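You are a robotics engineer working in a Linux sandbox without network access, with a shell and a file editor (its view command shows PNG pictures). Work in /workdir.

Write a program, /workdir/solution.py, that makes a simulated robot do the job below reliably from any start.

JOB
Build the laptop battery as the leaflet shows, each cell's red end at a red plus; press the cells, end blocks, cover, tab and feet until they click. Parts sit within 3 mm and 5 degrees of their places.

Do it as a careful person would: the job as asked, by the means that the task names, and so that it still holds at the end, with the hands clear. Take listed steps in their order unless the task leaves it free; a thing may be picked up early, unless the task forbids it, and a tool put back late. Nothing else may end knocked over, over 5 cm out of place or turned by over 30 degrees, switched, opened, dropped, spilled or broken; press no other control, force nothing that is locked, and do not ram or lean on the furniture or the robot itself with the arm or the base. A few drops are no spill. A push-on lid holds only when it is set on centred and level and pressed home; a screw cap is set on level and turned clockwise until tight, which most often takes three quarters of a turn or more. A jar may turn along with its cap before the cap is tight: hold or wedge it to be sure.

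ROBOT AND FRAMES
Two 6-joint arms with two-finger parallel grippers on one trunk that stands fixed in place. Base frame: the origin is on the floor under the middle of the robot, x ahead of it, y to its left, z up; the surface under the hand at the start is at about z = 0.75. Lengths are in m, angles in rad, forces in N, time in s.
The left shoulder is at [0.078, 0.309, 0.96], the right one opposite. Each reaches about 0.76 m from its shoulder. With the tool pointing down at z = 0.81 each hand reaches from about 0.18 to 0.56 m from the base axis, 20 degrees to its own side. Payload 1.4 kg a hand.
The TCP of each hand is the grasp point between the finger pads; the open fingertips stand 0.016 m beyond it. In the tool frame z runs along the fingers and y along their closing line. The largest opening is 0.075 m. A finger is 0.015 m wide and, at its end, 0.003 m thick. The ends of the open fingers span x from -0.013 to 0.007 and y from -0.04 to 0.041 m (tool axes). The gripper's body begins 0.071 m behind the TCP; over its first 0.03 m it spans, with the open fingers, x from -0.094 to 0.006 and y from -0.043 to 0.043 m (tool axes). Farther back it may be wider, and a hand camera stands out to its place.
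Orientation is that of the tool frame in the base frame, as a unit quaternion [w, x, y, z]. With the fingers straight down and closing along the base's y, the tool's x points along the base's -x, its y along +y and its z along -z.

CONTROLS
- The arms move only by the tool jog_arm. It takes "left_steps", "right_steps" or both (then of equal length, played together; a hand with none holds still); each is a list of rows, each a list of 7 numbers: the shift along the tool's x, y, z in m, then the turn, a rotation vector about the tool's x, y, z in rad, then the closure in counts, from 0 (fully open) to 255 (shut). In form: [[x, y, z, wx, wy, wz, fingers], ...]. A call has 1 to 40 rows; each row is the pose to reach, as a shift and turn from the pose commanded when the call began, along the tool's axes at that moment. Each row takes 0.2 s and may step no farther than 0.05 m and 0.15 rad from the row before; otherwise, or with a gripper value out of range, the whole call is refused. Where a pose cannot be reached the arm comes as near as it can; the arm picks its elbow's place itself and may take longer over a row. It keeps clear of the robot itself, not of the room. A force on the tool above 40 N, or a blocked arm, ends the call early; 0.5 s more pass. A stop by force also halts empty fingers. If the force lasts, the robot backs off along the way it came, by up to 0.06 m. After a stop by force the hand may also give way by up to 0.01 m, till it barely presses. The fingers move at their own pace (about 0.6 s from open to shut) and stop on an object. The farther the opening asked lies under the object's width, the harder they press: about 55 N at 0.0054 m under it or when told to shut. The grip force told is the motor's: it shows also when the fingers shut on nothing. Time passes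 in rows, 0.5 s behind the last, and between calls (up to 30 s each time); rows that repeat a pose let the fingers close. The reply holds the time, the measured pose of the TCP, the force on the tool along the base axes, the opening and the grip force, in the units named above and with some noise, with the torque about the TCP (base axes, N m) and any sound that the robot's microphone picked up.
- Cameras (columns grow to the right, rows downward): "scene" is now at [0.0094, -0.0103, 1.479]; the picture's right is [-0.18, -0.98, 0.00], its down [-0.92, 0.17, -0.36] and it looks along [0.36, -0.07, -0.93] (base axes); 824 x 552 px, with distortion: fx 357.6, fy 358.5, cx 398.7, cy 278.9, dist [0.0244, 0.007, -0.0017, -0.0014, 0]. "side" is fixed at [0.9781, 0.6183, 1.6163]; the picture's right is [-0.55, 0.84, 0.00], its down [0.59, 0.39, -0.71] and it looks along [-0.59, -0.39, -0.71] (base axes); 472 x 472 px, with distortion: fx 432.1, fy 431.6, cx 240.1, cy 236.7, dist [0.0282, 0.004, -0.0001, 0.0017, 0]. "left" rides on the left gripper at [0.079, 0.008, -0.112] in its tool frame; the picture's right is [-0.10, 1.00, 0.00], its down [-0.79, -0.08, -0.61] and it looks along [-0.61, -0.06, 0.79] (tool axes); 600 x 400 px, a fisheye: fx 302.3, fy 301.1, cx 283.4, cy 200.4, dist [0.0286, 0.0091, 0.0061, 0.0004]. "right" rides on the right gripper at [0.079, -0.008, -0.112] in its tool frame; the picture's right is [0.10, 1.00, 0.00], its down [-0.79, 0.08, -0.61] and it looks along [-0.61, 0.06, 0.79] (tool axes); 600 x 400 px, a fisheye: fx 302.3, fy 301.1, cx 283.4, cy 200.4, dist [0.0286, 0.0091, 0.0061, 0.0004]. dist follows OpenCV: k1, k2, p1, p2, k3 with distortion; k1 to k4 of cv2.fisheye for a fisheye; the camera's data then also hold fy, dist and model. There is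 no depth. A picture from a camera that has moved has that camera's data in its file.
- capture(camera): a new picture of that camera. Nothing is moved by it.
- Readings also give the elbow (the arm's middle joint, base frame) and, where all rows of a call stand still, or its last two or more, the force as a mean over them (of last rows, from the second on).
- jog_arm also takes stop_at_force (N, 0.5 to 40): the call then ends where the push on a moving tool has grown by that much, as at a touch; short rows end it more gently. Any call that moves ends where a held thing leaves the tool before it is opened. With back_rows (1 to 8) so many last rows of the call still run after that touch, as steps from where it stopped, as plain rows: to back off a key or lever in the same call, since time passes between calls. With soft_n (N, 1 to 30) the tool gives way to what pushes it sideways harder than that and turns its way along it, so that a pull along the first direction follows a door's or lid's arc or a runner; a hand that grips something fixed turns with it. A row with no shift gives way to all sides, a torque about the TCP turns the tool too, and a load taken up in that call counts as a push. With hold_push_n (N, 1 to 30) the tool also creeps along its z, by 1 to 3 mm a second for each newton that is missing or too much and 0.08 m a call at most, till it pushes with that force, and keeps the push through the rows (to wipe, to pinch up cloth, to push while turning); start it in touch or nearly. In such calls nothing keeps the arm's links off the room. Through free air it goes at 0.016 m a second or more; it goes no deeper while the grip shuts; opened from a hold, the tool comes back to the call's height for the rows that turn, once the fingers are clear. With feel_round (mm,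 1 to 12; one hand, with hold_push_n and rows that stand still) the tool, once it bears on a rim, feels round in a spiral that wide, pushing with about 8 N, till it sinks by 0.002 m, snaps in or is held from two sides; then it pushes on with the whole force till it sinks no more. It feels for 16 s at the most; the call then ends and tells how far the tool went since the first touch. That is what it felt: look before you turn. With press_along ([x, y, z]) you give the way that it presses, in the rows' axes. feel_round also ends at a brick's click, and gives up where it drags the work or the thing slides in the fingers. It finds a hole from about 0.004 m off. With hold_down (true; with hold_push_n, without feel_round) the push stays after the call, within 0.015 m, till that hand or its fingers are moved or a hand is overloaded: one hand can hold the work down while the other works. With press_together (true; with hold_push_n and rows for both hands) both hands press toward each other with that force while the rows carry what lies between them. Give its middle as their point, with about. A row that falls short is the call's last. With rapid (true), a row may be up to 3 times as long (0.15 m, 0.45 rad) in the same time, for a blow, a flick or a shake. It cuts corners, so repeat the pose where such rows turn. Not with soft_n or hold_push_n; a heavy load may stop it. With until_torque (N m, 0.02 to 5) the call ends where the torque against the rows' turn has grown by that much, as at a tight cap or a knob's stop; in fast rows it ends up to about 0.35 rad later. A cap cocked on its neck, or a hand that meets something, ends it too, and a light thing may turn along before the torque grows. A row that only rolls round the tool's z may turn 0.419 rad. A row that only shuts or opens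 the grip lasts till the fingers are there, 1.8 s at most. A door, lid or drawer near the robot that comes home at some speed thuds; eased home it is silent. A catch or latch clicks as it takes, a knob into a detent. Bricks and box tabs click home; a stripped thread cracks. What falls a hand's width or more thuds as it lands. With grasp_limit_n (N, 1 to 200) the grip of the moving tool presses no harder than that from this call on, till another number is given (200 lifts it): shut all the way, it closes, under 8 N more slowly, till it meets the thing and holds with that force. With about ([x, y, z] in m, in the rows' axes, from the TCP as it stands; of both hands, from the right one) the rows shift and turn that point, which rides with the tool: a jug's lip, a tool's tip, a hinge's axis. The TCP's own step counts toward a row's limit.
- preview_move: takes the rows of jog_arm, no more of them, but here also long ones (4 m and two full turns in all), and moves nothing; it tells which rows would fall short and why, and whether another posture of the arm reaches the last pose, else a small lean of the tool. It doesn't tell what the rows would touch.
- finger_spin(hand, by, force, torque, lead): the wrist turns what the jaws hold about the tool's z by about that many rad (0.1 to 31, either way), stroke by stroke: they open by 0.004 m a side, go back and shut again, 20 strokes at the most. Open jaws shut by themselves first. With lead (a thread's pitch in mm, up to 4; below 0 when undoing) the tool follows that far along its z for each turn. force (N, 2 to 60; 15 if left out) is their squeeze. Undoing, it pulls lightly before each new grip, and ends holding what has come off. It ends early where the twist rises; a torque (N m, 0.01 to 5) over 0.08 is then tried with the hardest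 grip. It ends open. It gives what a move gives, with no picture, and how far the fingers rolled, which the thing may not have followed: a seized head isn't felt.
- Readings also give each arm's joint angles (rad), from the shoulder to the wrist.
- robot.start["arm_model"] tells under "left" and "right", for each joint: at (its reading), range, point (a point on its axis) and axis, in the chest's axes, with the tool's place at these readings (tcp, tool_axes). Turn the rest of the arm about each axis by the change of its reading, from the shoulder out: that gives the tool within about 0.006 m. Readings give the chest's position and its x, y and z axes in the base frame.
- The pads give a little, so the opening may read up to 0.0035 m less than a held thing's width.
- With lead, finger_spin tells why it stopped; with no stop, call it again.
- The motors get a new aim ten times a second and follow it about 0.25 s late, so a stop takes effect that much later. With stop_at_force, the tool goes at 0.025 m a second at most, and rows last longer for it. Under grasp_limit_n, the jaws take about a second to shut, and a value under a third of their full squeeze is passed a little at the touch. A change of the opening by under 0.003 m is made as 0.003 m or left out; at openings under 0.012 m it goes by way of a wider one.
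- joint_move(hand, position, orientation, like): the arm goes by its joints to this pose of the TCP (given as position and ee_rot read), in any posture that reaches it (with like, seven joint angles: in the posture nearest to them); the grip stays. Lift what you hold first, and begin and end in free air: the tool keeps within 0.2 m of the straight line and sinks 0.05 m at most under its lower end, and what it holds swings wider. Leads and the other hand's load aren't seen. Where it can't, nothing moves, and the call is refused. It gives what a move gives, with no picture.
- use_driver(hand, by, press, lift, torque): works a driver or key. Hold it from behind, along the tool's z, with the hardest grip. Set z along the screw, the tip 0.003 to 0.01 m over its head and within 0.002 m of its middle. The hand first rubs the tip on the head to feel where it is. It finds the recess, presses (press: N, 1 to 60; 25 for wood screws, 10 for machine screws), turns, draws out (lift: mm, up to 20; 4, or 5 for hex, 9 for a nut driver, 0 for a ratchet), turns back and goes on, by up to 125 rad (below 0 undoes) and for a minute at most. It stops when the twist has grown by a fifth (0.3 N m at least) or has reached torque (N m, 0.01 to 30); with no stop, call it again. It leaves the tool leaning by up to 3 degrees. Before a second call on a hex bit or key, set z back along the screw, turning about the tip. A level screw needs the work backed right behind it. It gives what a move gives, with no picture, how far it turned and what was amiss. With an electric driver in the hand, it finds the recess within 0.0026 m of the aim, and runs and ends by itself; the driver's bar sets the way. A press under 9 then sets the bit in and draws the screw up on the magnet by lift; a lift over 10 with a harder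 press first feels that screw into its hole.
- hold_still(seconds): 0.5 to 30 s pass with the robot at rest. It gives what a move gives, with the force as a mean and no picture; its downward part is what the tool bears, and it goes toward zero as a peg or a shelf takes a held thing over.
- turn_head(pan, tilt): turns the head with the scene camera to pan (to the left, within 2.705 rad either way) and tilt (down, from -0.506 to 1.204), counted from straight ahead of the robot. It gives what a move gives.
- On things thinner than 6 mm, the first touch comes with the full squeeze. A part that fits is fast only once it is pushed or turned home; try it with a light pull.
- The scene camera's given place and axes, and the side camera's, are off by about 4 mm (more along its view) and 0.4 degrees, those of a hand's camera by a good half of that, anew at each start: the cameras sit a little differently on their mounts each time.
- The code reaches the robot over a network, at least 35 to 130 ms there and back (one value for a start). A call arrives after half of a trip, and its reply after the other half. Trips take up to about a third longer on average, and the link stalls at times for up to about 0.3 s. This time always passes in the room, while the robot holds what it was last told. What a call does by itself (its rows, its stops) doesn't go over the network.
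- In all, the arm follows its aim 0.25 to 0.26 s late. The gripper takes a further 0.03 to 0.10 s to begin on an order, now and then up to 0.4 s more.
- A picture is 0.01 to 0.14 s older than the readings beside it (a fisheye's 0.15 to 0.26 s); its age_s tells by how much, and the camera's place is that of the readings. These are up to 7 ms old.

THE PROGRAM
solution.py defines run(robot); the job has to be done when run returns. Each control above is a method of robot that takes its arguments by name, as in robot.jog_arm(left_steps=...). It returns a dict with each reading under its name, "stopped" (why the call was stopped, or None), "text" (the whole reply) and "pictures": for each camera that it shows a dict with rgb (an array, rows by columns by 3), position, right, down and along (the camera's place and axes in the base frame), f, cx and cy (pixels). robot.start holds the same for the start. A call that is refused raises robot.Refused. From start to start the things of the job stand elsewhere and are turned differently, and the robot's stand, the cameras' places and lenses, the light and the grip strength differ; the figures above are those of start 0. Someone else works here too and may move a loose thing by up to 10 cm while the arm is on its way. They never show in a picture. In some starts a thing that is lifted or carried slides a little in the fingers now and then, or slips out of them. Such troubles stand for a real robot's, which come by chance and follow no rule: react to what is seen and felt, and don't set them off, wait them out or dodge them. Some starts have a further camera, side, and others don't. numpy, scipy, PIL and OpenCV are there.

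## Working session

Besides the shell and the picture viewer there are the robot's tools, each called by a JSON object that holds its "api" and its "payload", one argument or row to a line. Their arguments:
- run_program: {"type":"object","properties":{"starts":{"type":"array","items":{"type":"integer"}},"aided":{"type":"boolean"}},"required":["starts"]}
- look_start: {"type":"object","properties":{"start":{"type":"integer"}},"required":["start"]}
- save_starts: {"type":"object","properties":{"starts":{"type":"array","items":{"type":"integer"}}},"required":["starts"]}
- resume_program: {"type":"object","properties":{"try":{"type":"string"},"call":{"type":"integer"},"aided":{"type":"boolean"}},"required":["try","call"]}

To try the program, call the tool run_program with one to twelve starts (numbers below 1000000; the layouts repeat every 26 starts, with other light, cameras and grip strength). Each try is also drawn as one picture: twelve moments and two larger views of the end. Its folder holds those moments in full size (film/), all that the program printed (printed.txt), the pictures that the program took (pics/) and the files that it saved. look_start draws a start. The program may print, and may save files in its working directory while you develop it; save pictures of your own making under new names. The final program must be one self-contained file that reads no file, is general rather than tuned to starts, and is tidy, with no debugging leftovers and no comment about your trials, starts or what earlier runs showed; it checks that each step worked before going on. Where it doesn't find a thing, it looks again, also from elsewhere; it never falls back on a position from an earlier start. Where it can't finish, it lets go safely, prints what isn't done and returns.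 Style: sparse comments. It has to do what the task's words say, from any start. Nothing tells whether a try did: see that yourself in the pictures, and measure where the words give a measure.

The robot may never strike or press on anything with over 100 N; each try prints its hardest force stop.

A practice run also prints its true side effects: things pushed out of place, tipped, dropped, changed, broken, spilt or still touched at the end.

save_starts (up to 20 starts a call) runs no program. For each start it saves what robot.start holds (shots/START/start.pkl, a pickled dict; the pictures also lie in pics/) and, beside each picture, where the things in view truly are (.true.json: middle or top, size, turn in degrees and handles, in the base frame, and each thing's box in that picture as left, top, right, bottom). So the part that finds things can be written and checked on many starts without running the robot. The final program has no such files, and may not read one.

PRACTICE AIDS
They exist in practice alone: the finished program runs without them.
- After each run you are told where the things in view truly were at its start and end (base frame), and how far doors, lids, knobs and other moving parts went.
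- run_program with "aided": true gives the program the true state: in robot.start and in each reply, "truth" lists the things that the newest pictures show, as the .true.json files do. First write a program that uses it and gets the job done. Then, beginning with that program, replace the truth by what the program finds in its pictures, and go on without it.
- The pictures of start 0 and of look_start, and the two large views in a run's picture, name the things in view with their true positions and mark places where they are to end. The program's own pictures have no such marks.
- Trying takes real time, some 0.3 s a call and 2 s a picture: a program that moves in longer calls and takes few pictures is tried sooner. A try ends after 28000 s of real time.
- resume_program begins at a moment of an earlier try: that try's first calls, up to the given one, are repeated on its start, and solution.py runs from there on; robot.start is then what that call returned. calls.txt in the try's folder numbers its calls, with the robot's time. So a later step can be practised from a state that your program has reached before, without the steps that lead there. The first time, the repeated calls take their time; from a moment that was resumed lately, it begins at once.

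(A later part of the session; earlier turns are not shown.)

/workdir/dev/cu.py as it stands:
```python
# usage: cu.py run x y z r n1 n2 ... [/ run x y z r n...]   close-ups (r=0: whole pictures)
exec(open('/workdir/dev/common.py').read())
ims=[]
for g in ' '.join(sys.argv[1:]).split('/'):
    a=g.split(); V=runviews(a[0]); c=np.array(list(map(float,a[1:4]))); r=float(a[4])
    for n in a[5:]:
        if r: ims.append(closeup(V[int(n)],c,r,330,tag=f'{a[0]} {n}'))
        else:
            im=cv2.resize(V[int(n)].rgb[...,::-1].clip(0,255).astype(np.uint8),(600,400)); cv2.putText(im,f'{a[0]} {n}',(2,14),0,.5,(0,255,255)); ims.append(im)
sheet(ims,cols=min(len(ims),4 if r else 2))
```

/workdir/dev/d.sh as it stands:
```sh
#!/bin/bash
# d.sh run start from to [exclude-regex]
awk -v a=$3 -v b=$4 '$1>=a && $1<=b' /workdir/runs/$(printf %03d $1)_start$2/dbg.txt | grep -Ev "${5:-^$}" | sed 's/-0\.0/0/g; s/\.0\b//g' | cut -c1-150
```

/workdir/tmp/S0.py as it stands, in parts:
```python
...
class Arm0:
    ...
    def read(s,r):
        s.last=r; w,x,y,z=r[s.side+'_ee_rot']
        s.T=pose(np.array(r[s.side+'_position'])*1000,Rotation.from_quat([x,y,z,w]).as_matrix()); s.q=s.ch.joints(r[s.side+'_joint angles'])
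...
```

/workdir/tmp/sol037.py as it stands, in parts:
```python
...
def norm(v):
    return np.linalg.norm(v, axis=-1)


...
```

View /workdir/tmp/o1.png

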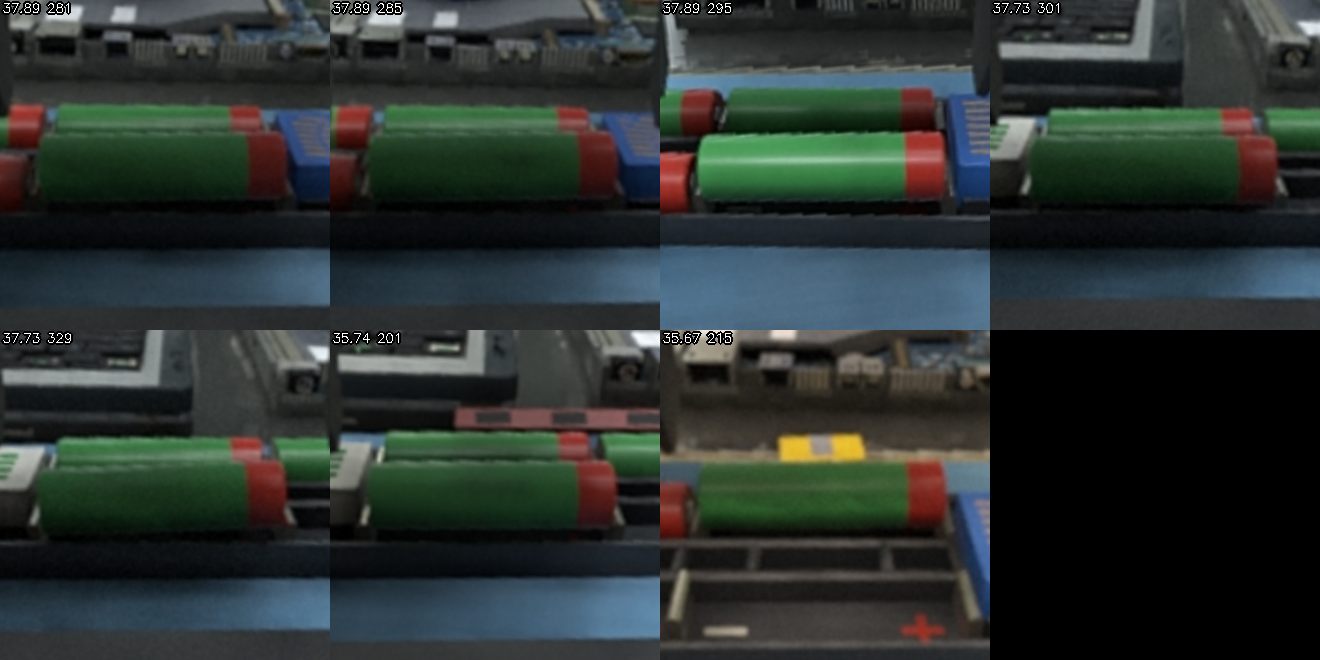

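```bash
cd /workdir && cat src/55_find.py; cat dev/common.py; sed -n 1,60p dev/replay.py
```

```text
# ---------------------------------------------------------------- finding the parts

GLARE, EDGE_WORTH = 50.0, 4.0


def find_mat(view):
    """The work frame in the base frame, roughly, from the mat's blue rectangle."""
    grid = np.stack([*np.meshgrid(np.arange(-750, 750, 5), np.arange(-450, 450, 5)), np.zeros((180, 300))], -1)
    found = []
    for yaw in np.arange(-135, -44, 2) * DEG:
        frame = pose((500, 0, MAT_HEIGHT), EZ * yaw)
        rgb, seen = view.sample(view.project(apply(frame, grid)))
        blue = np.clip((rgb[..., 2] - rgb[..., 0]) / (rgb.mean(2) + 40), 0, 0.25) * seen
        inner, outer = (cv2.boxFilter(blue, -1, size, normalize=False) for size in ((129, 43), (141, 55)))
        score = 2 * inner - outer
        found.append((score.max(), frame @ pose(grid.reshape(-1, 3)[score.argmax()] - EY * np.mean(MAT_Y))))
    return max(found, key=lambda item: item[0])[1]


def mismatch(tones, expected, light_slack, fading=0.0):
    """How unlike the expected tones are; gloss and blur may fade a colour by the given share."""
    miss, hue = (tones - expected) * np.float32([1 / light_slack, 10, 18]), expected * np.float32([0, 10, 18]) * fading
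    strength = np.sum(hue ** 2, -1)
    colour_miss = np.sum(miss[..., 1:] ** 2, -1) - np.sum(miss * hue, -1) ** 2 / (1 + 1.07 * strength)
    return np.log1p((miss[..., 0] ** 2 + colour_miss / (1 + 0.07 * strength)) / 2)


def creases(rgb):
    """The structure tensor (xx, xy, yy), scaled to about one on the crest of each clear edge."""
    gx, gy = (cv2.Sobel(rgb, -1, *order, scale=1 / 8) for order in ((1, 0), (0, 1)))
    tensor = np.stack([np.mean(product, 2) for product in (gx * gx, 2 * gx * gy, gy * gy)], -1)
    crest = cv2.dilate(tensor[..., 0] + tensor[..., 2], np.ones((5, 5), np.uint8))
    return tensor / (crest + (0.5 + 0.02 * rgb.mean(2)) ** 2)[..., None]


def on_bench(points):
    """Whether a part can lie there: on the table and not among the laptops or under the leaflet."""
    flat = points.reshape(-1, 3) * (1, 1, 0)
    free = np.min([solid.distance(flat) for solid in CLUTTER], 0) > 3
    return (free & (flat[:, 0] < TABLE_RIGHT) & (flat[:, 1] > TABLE_FRONT) & (flat[:, 1] < 185)).reshape(points.shape[:-1])


def resting(size, R, xy, tipped):
    """Poses of a box, turned by R and put down at xy: on the mat, on the table, or tipped over the mat's edge."""
    half = np.abs(R) @ size / 2
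    beyond = xy @ OUTWARD[:, :2].T - MAT_EDGES
    out, beyond = OUTWARD[beyond.argmax(1)], beyond.max(1)
    reach = np.sum(np.abs(out) * half, 1)
    angle = np.arcsin(-TABLE / np.maximum(beyond + reach, -TABLE))
    stable = (beyond + half[:, 2] * np.tan(angle) > -1) & (half[:, 2] * np.tan(angle) < reach + 1) & (beyond < reach)
    corners = (np.array([*itertools.product(MAT_X, MAT_Y)]) - xy[:, None]) @ R[:, :2]
    apart = np.any(np.maximum(corners.min(1), -corners.max(1)) > size / 2 - 2, 1)
    tipped = stable & ~apart & (tipped | ((beyond > 1) & (beyond < reach - 2)))
    tip = Rotation.from_rotvec(np.cross(EZ, out) * (angle * tipped)[:, None])
    arm = beyond[:, None] * out + half * EZ
    T = np.tile(np.eye(4), (len(R), 1, 1))
    T[:, :3, :3] = tip.as_matrix() @ R
    T[:, :3, 3] = np.c_[xy, TABLE * (~tipped & (beyond > 1))] - beyond[:, None] * out + tip.apply(arm)
    return T


class Chart:
    """A picture laid out on the mat's plane, with how unlike the bare bench each millimetre of it looks."""
    GRID = np.stack([*np.meshgrid(np.arange(-440, 450), np.arange(-215, 215)), np.zeros((430, 890))], -1)
    ORIGIN = GRID[0, 0, :2]
    ON_MAT = np.all(GRID @ OUTWARD.T < MAT_EDGES, -1)
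    BEHIND = GRID[:, 0, 1] > MAT_Y[1] - 2

    def __init__(self, view):
        self.view, self.eye, self.close, self.familiar = view, view.eye.copy(), view.eye[2] < 400, []
        rgb, self.seen = view.sample(view.project(self.GRID))
        sample = rgb[self.seen & self.ON_MAT & (rgb[..., 2] > 1.2 * rgb[..., 0])]
        if len(sample) > 300:
            rgb *= MAT / np.median(sample, 0)
        self.tones, self.creases = tone(rgb), creases(rgb)
        self.strange = np.minimum(*(mismatch(self.tones, tone(np.float32(colour)), 0.6) for colour in (MAT, WOOD)))
        self.even_light(self.seen & (self.strange < 0.6))
        rows = self.tones[self.BEHIND]
        usual = ndimage.median_filter(rows[:, ::5], size=(1, 21, 1)).repeat(5, 1)
        usual = np.clip(usual, np.float32([0, -0.6, -0.03]), np.float32([9, 0.55, 0.16]))
        self.strange[self.BEHIND] = np.minimum(self.strange[self.BEHIND], mismatch(rows, usual, 0.25))
        self.strange, self.clear = np.minimum(self.strange, 2.3), self.seen

    def even_light(self, bare):
        excess = (self.tones[..., 0] - tone(np.float32(MAT))[0]) * bare
        self.tones[..., 0] -= cv2.blur(excess, (121, 121)) / (cv2.blur(np.float32(bare), (121, 121)) + 0.02)

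    def pixels(self, points):
        sight = points - self.eye
        return self.eye[:2] - self.ORIGIN + sight[..., :2] * (self.eye[2] / np.maximum(-sight[..., 2:], 1))

    def explain(self, solids):
        """Lets what looks like these solids count as familiar."""
        self.familiar, corners = solids, self.pixels(np.vstack([solid.corners for solid in solids]))
        (left, top), (right, bottom) = np.int32(np.maximum([corners.min(0) - 3, corners.max(0) + 4], 0))
        grid, tones, strange = (values[top:bottom, left:right] for values in (self.GRID, self.tones, self.strange))
        expected = tone(np.float32(cast(solids, self.eye, unit(grid.reshape(-1, 3) - self.eye))[1].reshape(grid.shape)))
        for shift in itertools.product((-2, 0, 2), repeat=2):
            np.fmin(strange, mismatch(tones, np.roll(expected, shift, (0, 1)), 0.3, 0.3), out=strange)

    def leave_out(self, solids):
        clear = np.uint8(self.seen)
        for solid in solids:
            cv2.fillConvexPoly(clear, cv2.convexHull(np.int32(self.pixels(solid.corners).round())), 0)
        self.clear = cv2.erode(clear, np.ones((5, 5), np.uint8), borderValue=0) > 0

    def spots(self, kind):
        """The places with the most of the kind's colour."""
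        looks = tone(np.float32([0.8 * kind.colour, 0.9 * kind.colour + GLARE]))
        unlike = np.minimum(*(mismatch(self.tones[::2, ::2], look, 0.3, 0.3) for look in looks))
        gain = np.clip(self.strange[::2, ::2] - unlike, -0.1, 2) * self.clear[::2, ::2]
        gain = cv2.GaussianBlur(gain, (0, 0), np.sqrt(kind.size[0] * kind.size[1]) / 8)
        peaks = (gain > 0.05) & (gain == ndimage.maximum_filter(gain, 13))
        places = self.GRID[::2, ::2][peaks][np.argsort(-gain[peaks])]
        places += (self.eye - places) * 5 / self.eye[2]
        return list(places[on_bench(places)])

    def cells(self, points):
        """The index into the chart of where the points show."""
        return tuple(np.int32(np.clip(self.pixels(points).round(), 0, np.array(self.seen.shape[::-1]) - 1)).T[::-1])

    def marking(self, kind, T):
        """How clearly the kind's marks show where the pose puts them, from 0 to 1, and the area that tells."""
        points, normals = apply(T, kind.points), kind.normals @ T[:3, :3].T
        area = np.maximum(normals @ unit(self.eye - T[:3, 3]) - 0.2, 0) * kind.areas * self.seen[self.cells(points)]
        plain, marked = (area > 0) & ~kind.marked, (area > 0) & kind.marked
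        if not marked.any() or not plain.any():
            return 0.0, 0.0
        bare = tone(kind.colour * shade(normals))
        odd = self.tones[self.cells(points)] - bare
        alike = plain & (np.max(normals @ normals[marked].T, 1) > 0.9)
        odd, expected = (odd - np.median(odd[alike if alike.any() else plain], 0))[marked], (tone(kind.colours * shade(normals)) - bare)[marked]
        return np.average(np.sum(odd * expected, 1) / np.sum(expected ** 2, 1), weights=area[marked]), area[marked].sum()

    def colour_evidence(self, kind, poses, visible=True):
        """For each pose, how much of the area that the part would cover looks like it, and that area."""
        R, shifts = poses[:, :3, :3].transpose(0, 2, 1), poses[:, None, :3, 3]
        normals, sight = kind.normals @ R, unit(self.eye - shifts)
        area = np.sum(normals * sight, -1) * kind.areas * visible / (1 - shifts[..., 2] / self.eye[2]) ** 2
        glare = GLARE * np.sum(normals * unit(sight - self.view.T[:3, 2]), -1, keepdims=True) ** 16
        trial, point = np.nonzero(area > 0)
        at = self.cells((kind.points @ R + shifts)[trial, point])
        expected = tone(np.float32(0.95 * kind.colours[point] * shade(normals[trial, point]) + glare[trial, point]))
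        gain = np.clip(self.strange[at] - mismatch(self.tones[at], expected, 0.2, 0.3), -2, 2.5) / 2
        area = area[trial, point] * self.clear[at]
        return np.bincount(trial, gain * area, len(poses)), np.bincount(trial, area, len(poses))

    def evidence(self, kind, poses, visible=True):
        score, area = self.colour_evidence(kind, poses, visible)
        return score + (self.edge_evidence(kind.hull, poses) if self.close and kind is not CELL else 0), area

    def shows(self, kind, T, visible=True):
        (colour,), (area,) = self.colour_evidence(kind, T[None], visible)
        area = max(area, np.sum(kind.areas * visible) / 20 + kind.areas.sum() / 20)
        return colour > 0.1 * area and self.evidence(kind, T[None], visible)[0][0] > 0.3 * area

    def edge_evidence(self, hull, poses):
        R, shifts = poses[:, :3, :3], poses[:, None, :3, 3]
        facing = ((self.eye - shifts) @ R)[:, 0] @ hull.normals.T + hull.offsets
        trial, edge = np.nonzero(facing[:, hull.edges[:, 2:]].max(2) > 0.08 * norm(self.eye - shifts))
        ends = self.pixels(hull.corners @ R.transpose(0, 2, 1) + shifts)[trial[:, None], hull.edges[edge, :2]]
        along = ends[:, 1] - ends[:, 0]
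        pixels = np.float32(ends[:, :1] + np.linspace(0.07, 0.93, 8)[:, None] * along[:, None])
        x, y = unit(along).T
        response = np.sum(cv2.remap(self.creases, pixels, None, cv2.INTER_LINEAR) * np.c_[y * y, -x * y, x * x][:, None], 2)
        clear = cv2.remap(np.uint8(self.clear), pixels, None, cv2.INTER_NEAREST)
        return np.bincount(trial, EDGE_WORTH * norm(along) * np.mean((response - 0.25) * clear, 1), len(poses))


def search_resting(kind, charts, place, face, tipped):
    """The best pose at rest near the place with that axis upright, by annealing."""
    rng, count = np.random.default_rng(0), 300
    lying = pose(turn=np.cross(np.eye(3)[face], EZ) * np.pi / 2)[:3, :3]
    scale = np.array([kind.size.max() / 6 + 2] * 2 + [0.6])
    state = np.c_[place[:2] + scale[:2] * rng.standard_normal((count, 2)), rng.uniform(0, 2 * np.pi, count)]
    for heat in np.geomspace(0.6, 0.02, 12):
        poses = resting(kind.size, Rotation.from_rotvec(state[:, 2:] * EZ).as_matrix() @ lying, state[:, :2], tipped)
        score, area = np.mean([chart.evidence(kind, poses) for chart in charts], 0)
        order = np.argsort(-score - 1e5 * on_bench(poses[:, :3, 3]))
        fresh = state[order[rng.integers(16, size=110)]] + heat * scale * rng.standard_normal((110, 3))
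        fresh[:25, 2] += np.pi
        state = np.r_[state[order[:10]], fresh]
    return Fit(poses[order[0]], None, score[order[0]], area[order[0]] + 1)


def relief(solids):
    """How high the solids stand over each millimetre of a chart."""
    heights = np.full(Chart.ON_MAT.shape, TABLE, np.float32)
    for solid in sorted(solids, key=lambda solid: solid.corners[:, 2].max()):
        cv2.fillConvexPoly(heights, cv2.convexHull(np.int32((solid.corners[:, :2] - Chart.ORIGIN).round())), solid.corners[:, 2].max())
    return cv2.erode(heights, np.ones((3, 3), np.uint8))


def search_propped(kind, charts, start, heights):
    """The best pose near the start for a part that lies on other things. Each guess sinks onto them along the line of sight."""
    rng, poses = np.random.default_rng(0), start[None]
    for heat in np.geomspace(1, 0.03, 18):
        steps = heat * rng.standard_normal((120, 6)) * (7, 7, 0, 0.35, 0.35, 0.35) * rng.uniform(0.2, 1, (120, 1))
        poses = np.array([*poses, *(nudged(poses[rng.integers(len(poses))], step) for step in steps)])
        sight = poses[:, :3, 3] - charts[-1].eye
        for way in (sight / sight[:, 2:], EZ):
            points = np.vstack([kind.points, kind.hull.corners]) @ poses[:, :3, :3].transpose(0, 2, 1) + poses[:, None, :3, 3]
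            gaps = points[..., 2] - cv2.remap(heights, np.float32(points[..., :2] - Chart.ORIGIN), None, cv2.INTER_NEAREST, borderValue=TABLE)
            poses[:, :3, 3] -= way * gaps.min(1, keepdims=True)
        score, area = np.mean([chart.evidence(kind, poses) for chart in charts], 0)
        order = np.argsort(area * (poses[:, 2, 3] - poses[:, 2, 3].min()) / 100 - score)[:12]
        poses = poses[order]
    return Fit(poses[0], None, score[order[0]], area[order[0]] + 1)


def ways_to_lie(kind, charts, place):
    faces = [2] if kind in (CELL, COVER) else [2, np.argmin(kind.size[:2])]
    at_edge = abs(np.max(place @ OUTWARD.T - MAT_EDGES)) < kind.size.max() / 2
    return [search_resting(kind, charts, place, face, tipped) for face in faces for tipped in {False, at_edge}]


def locate(kind, charts, place):
    return max(ways_to_lie(kind, charts, place), key=lambda fit: fit.score)


def claim(kind, chart, place):
    """The pose of a part that shows at the place: on the bench, or on a familiar thing in the line of sight."""
    fit, sight = locate(kind, [chart], place), unit(place - chart.eye)
    depth = cast(chart.familiar, chart.eye, sight[None])[0][0]
    if np.isinf(depth):
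        return fit
    return search_propped(kind, [chart], pose(chart.eye + depth * sight, fit.T[:3, :3]), relief(chart.familiar))


def right_way_up(part, T):
    """The pose or its flip: whichever the marks bear out, else the one whose top faces as presumed."""
    def marking(T):
        strength, area = np.array([chart.marking(part.kind, T) for chart in part.charts] + [(0.15 + 0.01 * T[:3, 2] @ part.top, 1.0)]).T
        return np.average(strength, weights=area)
    return max((T, T @ turned(EX, np.pi)), key=marking)


def find_parts(chart, wanted, known, doubted):
    """(kind, pose) of as many of the wanted kinds as show; of two claims on a place the stronger wins."""
    wanted, found = list(wanted), []
    for least in (0.5,) if chart.close else (0.45, 0.3, 0.15, 0.02):
        chart.leave_out(known + [kind.hull.moved(T) for kind, T in found])
        claims = [(kind, claim(kind, chart, place)) for kind in dict.fromkeys(wanted)
                  if not (kind is FOOT and GAUGE in wanted and least > 0.2)
                  for place in [p for p in chart.spots(kind) if not doubted(kind, p)][:wanted.count(kind) + 1 + (least < 0.2)]]
        for kind, fit in sorted(claims, key=lambda item: -item[1].score):
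            taken = clearance(apply(fit.T, 0.6 * kind.points), [other.hull.moved(T) for other, T in found]) < 0
            if kind in wanted and not taken and fit.score > least * max(fit.count, kind.areas.sum() / 5):
                wanted.remove(kind)
                found.append((kind, fit.T))
    return found


import sys,glob,pickle,time; sys.path+=['/workdir/dev','/workdir/tmp']
for _f in sorted(glob.glob('/workdir/src/*.py')): exec(compile(open(_f).read(),_f,'exec'))
from truth import load,inwork,workframe
from rd import readlog,rundir
np.set_printoptions(suppress=True,precision=2,linewidth=200)
KINDS_BY={k.name:k for k in (CELL,GAUGE,BLOCK,BOARD,CUTOUT,COVER,FOOT,TAB)}
FR={s:(M0,M,vT) for s,M0,M,vT in pickle.load(open('/workdir/tmp/frames.pkl','rb'))}
def start(s): return pickle.load(open(f'/workdir/shots/{s}/start.pkl','rb'))
def fmt(T): return np.r_[T[:3,3],Rotation.from_matrix(T[:3,:3]).as_euler('xyz',degrees=True)]
def draw(view,solids,others=(),k=2,col=(0,255,255),im=None):
    if im is None: im=cv2.resize((255*(np.clip(view.rgb[:,:,::-1],0,255)/255)**.75).astype(np.uint8),None,fx=k,fy=k,interpolation=cv2.INTER_CUBIC)
    o=Outline(view,list(solids),list(others),np.zeros(3),np.zeros((6,6)),1.0)
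    for p in o.pixels:
        x,y=np.round((p+.5)*k-.5).astype(int); im[y,x]=col
    return im
HV=pickle.load(open('/workdir/tmp/handviews.pkl','rb'))
def views(s):
    st=start(s); M0,M,vT=FR[s]; out={}
    out['scene']=View(st['pictures']['scene'],vT)
    hide=[]
    for cam in ('left','right'):
        T,tool,sc,n=HV[s,cam]
        hide+=moved(hand_solids(75),tool)
        if n>300:
            v=View(st['pictures'][cam],T); v.hide(moved(hand_solids(75)[:5],tool),6); out[cam]=v
    out['scene'].hide(hide,4)
    return out
def trueparts(s):
    return [(KINDS_BY[n],pose(c,EZ*y*DEG),t) for n,c,y,t in inwork(load(s),FR[s][0]) if n!='shell']
def loadviews(run):
    out=[]
    with open(rundir(run)+'/views.pkl','rb') as f:
        while True:
            try: tag,d,extra=pickle.load(f)
            except Exception: break
            v=View.__new__(View); v.__dict__=d; v.rgb=v.rgb.astype(np.float32); out.append((tag,v,extra))
    return out
def closeup(v,c,r=30,n=200,tag='',solids=None):
    z=unit(c-v.eye); x=unit(EX-z*z[0]); y=np.cross(z,x); g=np.linspace(-r,r,n)
    im=cv2.remap(v.rgb,v.project(c+g[None,:,None]*x+g[:,None,None]*y).astype(np.float32),None,cv2.INTER_CUBIC)[...,::-1].clip(0,255).astype(np.uint8).copy()
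    for s in solids or []:
        for e in s.edges_from(v.eye):
            d=e-v.eye; p=np.c_[d@x,d@y]/(d@z)[:,None]*norm(c-v.eye); p=((p/r+1)/2*(n-1)*16).round().astype(int); cv2.line(im,tuple(p[0]),tuple(p[1]),(255,0,255),1,cv2.LINE_AA,4)
    cv2.putText(im,tag,(2,12),0,.42,(0,0,0),3); cv2.putText(im,tag,(2,12),0,.42,(255,255,255)); return im
def sheet(ims,path='/workdir/tmp/o1.png',cols=7):
    ims=list(ims)
    while len(ims)%cols: ims.append(ims[0]*0)
    cv2.imwrite(path,np.vstack([np.hstack(ims[i:i+cols]) for i in range(0,len(ims),cols)]))
def note(*a,**k): pass
def runviews(run):
    L=readlog(run); out={}
    with open(rundir(run)+'/vposes.pkl','rb') as f:
        while True:
            try: n,T,h=pickle.load(f)
            except Exception: break
            v=View(list(L[n][2]['pictures'].values())[0],T); v.hidden=np.unpackbits(h)[:v.hidden.size].reshape(v.hidden.shape); out[n]=v
    return out
# replay a logged run offline through the solution that made it: ns=prepare(run); patch ns; play(ns,run,upto)
import sys,os; sys.path+=['/workdir/dev']
from rd import readlog,rundir
class Done(BaseException): pass
class Fake:
    class Refused(Exception): pass
    def __init__(s,L,upto): s.L=L; s.n=0; s.start=L[0][2]; s.upto=min(upto,len(L)-1)
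    def __getattr__(s,name):
        def call(**kw):
            s.n+=1
            if s.n>s.upto: raise Done
            assert s.L[s.n][0]==name,('differs',s.n)
            r=s.L[s.n][2]
            if isinstance(r,str): raise s.Refused(r)
            return r
        return call
def prepare(run):
    ns={}; exec(compile(open(rundir(run)+'/solution.py').read(),'sol','exec'),ns); ns['note']=lambda *a,**k:None; return ns
def play(ns,run,upto=10**6):
    ns['FAKE']=F=Fake(readlog(run),upto)
    try: ns['_run'](F)
    except Done: pass
```

```bash
cd /workdir && cat > tmp/c2.py <<'EOF'
import re,glob,numpy as np,collections
out=collections.defaultdict(list)
for f in sorted(glob.glob('runs/0[23]*_start*/dbg.txt')):
    run=int(f[5:8])
    if run<28: continue
    L=open(f).read().splitlines()
    for i,l in enumerate(L):
        if ' refine ' in l and 'TRUE' in l and ' shell ' in L[i-1]:
            w=l.split(); kind=w[2]; sc=float(w[3].split('/')[0])
            v=[list(map(float,s.split())) for s in re.findall(r'\[([-\d\. ]+)\]',l)]
            d=np.linalg.norm(np.array(v[0][:3])-v[1][:3])
            out[kind,d<4.5].append((sc,w[4][0],f[6:8]+'.'+f.split('start')[1].split('/')[0],w[0],round(d)))
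for k in sorted(out):
    v=sorted(out[k])
    print(k,len(v),v[:7] if k[1] else v[::-1][:10])
EOF
python3 tmp/c2.py | tr -d "'" 
```

```text
(block, np.True_) 70 [(0.35, T, 29.56, 114, 1), (0.37, T, 28.30, 179, 1), (0.38, T, 37.82, 223, 1), (0.39, T, 28.15, 91, 0), (0.4, T, 35.67, 98, 1), (0.42, T, 34.93, 91, 1), (0.46, T, 28.30, 156, 2)]
(board, np.False_) 1 [(0.24, F, 37.58, 447, 6)]
(board, np.True_) 49 [(0.38, T, 29.32, 403, 1), (0.41, T, 37.70, 352, 1), (0.47, T, 29.71, 542, 1), (0.48, T, 28.44, 338, 1), (0.5, T, 29.63, 305, 1), (0.51, T, 34.90, 392, 1), (0.51, T, 37.89, 338, 0)]
(cell, np.False_) 5 [(0.53, T, 28.13, 158, 8), (0.52, T, 28.45, 197, 25), (0.51, T, 28.9, 607, 17), (0.46, T, 28.45, 99, 15), (0.4, T, 28.13, 195, 7)]
(cell, np.True_) 377 [(0.28, T, 28.21, 375, 3), (0.28, T, 34.81, 271, 2), (0.28, T, 37.70, 237, 1), (0.28, T, 37.75, 267, 2), (0.29, F, 35.67, 215, 2), (0.29, F, 37.73, 305, 2), (0.29, T, 28.16, 393, 2)]
(cover, np.True_) 54 [(0.58, T, 29.63, 346, 1), (0.58, T, 37.70, 404, 1), (0.59, T, 29.32, 446, 1), (0.59, T, 34.90, 457, 1), (0.6, T, 28.44, 382, 1), (0.61, T, 34.80, 321, 2), (0.61, T, 35.51, 305, 2)]
(cutout, np.True_) 50 [(0.46, T, 28.15, 437, 1), (0.47, T, 29.32, 423, 1), (0.49, T, 28.30, 492, 1), (0.49, T, 35.67, 432, 2), (0.49, T, 37.70, 381, 1), (0.52, T, 28.44, 359, 1), (0.52, T, 37.82, 467, 0)]
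(foot, np.True_) 121 [(0.52, T, 29.32, 518, 3), (0.56, T, 29.32, 520, 3), (0.57, T, 28.15, 523, 2), (0.58, T, 29.56, 584, 2), (0.59, T, 28.30, 779, 2), (0.61, T, 37.82, 712, 1), (0.63, T, 29.56, 572, 1)]
(gauge, np.False_) 2 [(0.18, F, 37.73, 66, 39), (0.17, F, 37.73, 62, 38)]
(gauge, np.True_) 67 [(0.73, T, 37.73, 110, 1), (0.74, T, 29.71, 99, 1), (0.76, T, 28.45, 43, 1), (0.77, T, 28.9, 145, 2), (0.77, T, 31.71, 88, 1), (0.77, T, 37.97, 47, 1), (0.78, T, 28.13, 42, 2)]
(tab, np.True_) 49 [(0.5, T, 29.71, 682, 2), (0.53, T, 29.32, 587, 1), (0.53, T, 29.56, 610, 1), (0.55, T, 31.71, 449, 1), (0.55, T, 37.82, 833, 2), (0.56, T, 34.68, 475, 1), (0.56, T, 35.52, 431, 2)]
```

```bash
cd /workdir && dev/d.sh 37 58 186 262 'landed'; python3 dev/cu.py 37.58 -69 -17 19 60 204 210 255 / 37.97 0 17 19 60 163
```

```text
187 look l 0.66/580 0.57/219 [0 0.2 0.4 0 0 0] 
187 refine cell 0.33/195 True [-171.8 -124.1 9.2 0 -0.3 108.3] TRUE [-170.2 -126.5 10] y109 t11
191 width 16.70 18.00 16.00 
192 look l 0.60/534 0.42/165 [0.4 0 0.1 0 0 0] 
192 hold 0.20/132 [0.7 -0.2 0.1 0.2 -3.1 0.3] 16.70 
196 look l 0.78/93 0.56/510 [-0.6 0.6 0.8 0.2 -0.1 0.1] 
196 hold 0.35/132 [0.6 -0.1 0.1 0 -3.3 0.1] 16.70 
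196 hold 0.40/129 [2.6 0.3 -2.6 0.2 -3 0.4] 16.70 
198 read [0.4 0.6 0.9 -0.2 0 0.3] 
199 look l 0.77/204 0.55/539 [-1.1 -0.3 0.5 0 0.1 0.1] 
199 hold 0.32/106 [0 -0.1 0 0 0.4 -0.1] 16.70 
199 hold 0.32/111 [0.9 0 -1.3 0 0.6 0] 16.70 
199 eased in [1 1] [-0.5 -0.3 1 -0.3 0.5 0.4] [] [-70.2 -16.8 19.9 -0.3 0.5 0.4] TRUE [-73.1 -15.5 22] y0 t10
199 tips 16.46 
204 look l 0.70/490 0.68/716 [0.6 -0.7 -1.2 -0.1 0 0] 
204 shell 0.71/645 0.67/1033 [-0.7 0.7 -0.1 0 0 0] 
204 refine cell 0.47/173 True [-69.7 -14.7 18.8 0.1 6.4 0.4] TRUE [-69.2 -16.9 19] y1 t9
204 in seat [0 1.8 6.9 0.1 6.4 0.4] 
204 TROUBLE the cell 4 is not seated 
206 look l 0.70/461 0.69/716 [0.3 0 0 0 0 -0.1] 
206 shell 0.71/640 0.68/1026 [-0.9 0.8 -0.2 0 -0.1 -0.1] 
208 look l 0.68/494 0.68/688 [0 1 1.2 0.2 -0.1 0.1] 
208 shell 0.71/647 0.66/1029 [-0.8 0.8 -0.2 -0.1 0 0] 
208 refine cell 0.46/167 True [-69.8 -14.8 18.5 0.1 6.8 0.8] TRUE [-69.2 -16.9 19] y1 t9
208 in seat [0 2 6.6 0.1 6.8 0.8] 
210 look l 0.75/195 0.67/693 [0.7 -0.6 -1.3 -0.1 0.1 0] 
210 measure cell 0.83 True [-69.8 -15.5 17.6 -53 -2.1 -4] TRUE [-69.2 -16.9 19] y1 t9
210 refine cell 0.38/177 True [-71.5 -15.3 18.7 -53.1 -1.2 -5.3] TRUE [-69.2 -16.9 19] y1 t9
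212 look l 0.69/225 0.54/748 [0.2 0 -0.6 0 -0.1 0.1] 
212 measure cell 0.77 True [-69.9 -15.1 16.6 -50.5 -0.5 -4] TRUE [-69.2 -16.9 19] y1 t9
212 refine cell 0.29/160 True [-72.2 -14.6 16.4 -50.7 -4.1 -3.9] TRUE [-69.2 -16.9 19] y1 t9
212 plan left 5.36 True take [-79.6 -12.5 27.6 -168.5 47.6 -175.9] leave [-76.6 -16.7 30.8 -180 44 180] 
215 look l 0.74/210 0.56/447 [-0.4 -0.1 1 0.1 0 0.1] 
215 refine cell 0.19/120 False [-73.7 -14.2 16.1 -50.7 -3.9 -4.7] TRUE [-69.2 -16.9 19] y1 t9
215 TROUBLE the cell is not under the fingers 
221 look r 0.62/205 0.69/769 [0.8 0.1 0.3 0 0 0] 
221 shell 0.64/263 0.68/1098 [-0.3 0.4 0 0 0.1 0.1] 
226 look l 0.72/464 0.63/596 [0.1 -0.3 0.7 0 0 0] 
226 shell 0.70/578 0.63/874 [-0.6 0.6 -0.4 0.1 0 0] 
228 look l 0.70/505 0.66/711 [0.2 0.1 0.7 0 -0.1 0] 
228 shell 0.70/672 0.66/1027 [-0.8 0.7 -0.2 -0.1 0 0] 
228 refine cell 0.48/169 True [-69.7 -14.9 18.8 0.1 7 0.8] TRUE [-69.2 -16.9 19] y1 t9
228 in seat [-0.1 1.8 6.8 0 7 0.8] 
230 look l 0.73/194 0.67/728 [0.5 -0.7 -1.4 -0.1 0.1 -0.1] 
230 measure cell 0.84 True [-69.8 -15.4 17.4 -38.3 -1.6 -4.7] TRUE [-69.2 -16.9 19] y1 t9
230 refine cell 0.38/178 True [-71.2 -14.9 18.2 -38.3 -1.4 -5.6] TRUE [-69.2 -16.9 19] y1 t9
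232 look l 0.70/213 0.54/771 [0.2 0.5 -0.7 0.1 -0.1 0.1] 
232 measure cell 0.77 True [-70.2 -15.4 17.2 -66 -1.8 -3.5] TRUE [-69.2 -16.9 19] y1 t9
232 refine cell 0.28/163 True [-72.4 -14.8 16.8 -66 -3.9 -3.7] TRUE [-69.2 -16.9 19] y1 t9
232 plan left 17.91 True take [-73.9 -15.2 39.3 -175.8 21 -92.2] leave [-69.7 -25.9 39.5 -180 44 -90] 
234 look l 0.72/443 0.67/831 [0.3 0 0.8 0.1 0 0] 
234 refine cell 0.38/176 True [-69.6 -13.3 16.9 -65.9 -3 -9.8] TRUE [-69.2 -16.9 19] y1 t9
242 width 65.30 65.00 8.00 
243 look l 0.81/435 0.59/730 [-0.6 0.5 0.6 0.1 0.1 0] 
243 hold 0.42/171 [-0.6 -0.3 -0.2 -0.6 0 0.8] 65.30 
247 look l 0.78/461 0.65/643 [0.7 0.2 0.2 0.1 0.1 -0.2] 
247 hold 0.28/172 [0.9 0 0.4 0 0 -0.1] 65.30 
247 hold 0.31/175 [1 0 0.8 -0.3 -0.2 0.3] 65.30 
249 read [-0.2 -1.6 -1.9 -0.3 0.4 -0.1] 
250 look l 0.76/479 0.54/524 [-0.4 0.3 0.4 0.1 0.1 0] 
250 hold 0.35/121 [-0.6 -0.2 -0.1 0 -0.1 0] 65.30 
250 hold 0.33/123 [-1.3 -0.4 1.4 -0.1 -0.6 -0.1] 65.30 
250 eased in [1 1] [-0.9 -1 -1.3 -0.2 0.5 0.1] [] [-70.6 -17.6 17.7 -0.2 0.5 0] TRUE [-70.7 -21.8 19] y14 t25
250 tips 18.78 
255 look l 0.70/506 0.67/721 [0.4 0.2 0.6 0.1 -0.1 0.1] 
255 shell 0.71/656 0.67/1024 [-0.8 0.8 -0.2 -0.1 0 0] 
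255 refine cell 0.47/169 True [-69.8 -14.8 17.4 0 10.6 0.2] TRUE [-70.2 -15.8 18] y1 t14
255 in seat [0 1.8 5.5 0 10.6 0.2] 
255 TROUBLE the cell 4 is not seated 
257 look l 0.70/485 0.69/742 [-0.2 -0.1 0.1 0 0 0] 
257 shell 0.71/651 0.68/1066 [-0.9 0.9 -0.2 -0.1 0 0] 
259 look l 0.70/457 0.67/750 [-0.3 -0.9 -1.3 -0.2 0.2 -0.1] 
259 shell 0.72/634 0.68/1082 [-0.8 0.8 -0.1 0 -0.1 -0.1] 
259 refine cell 0.49/163 True [-69.8 -15.4 18.1 0 10.1 -0.2] TRUE [-70.2 -15.8 18] y1 t14
259 in seat [0 1.1 6.2 0 10.1 -0.2] 
261 look l 0.78/181 0.68/697 [0.2 -0.4 -0.7 -0.1 0 0.1] 
261 measure cell 0.85 True [-69.9 -14.9 15.6 -21 4 -5.2] TRUE [-70.2 -15.8 18] y1 t14
261 refine cell 0.36/174 True [-71.7 -14.5 16.7 -21.2 2.3 -6.4] TRUE [-70.2 -15.8 18] y1 t14
```

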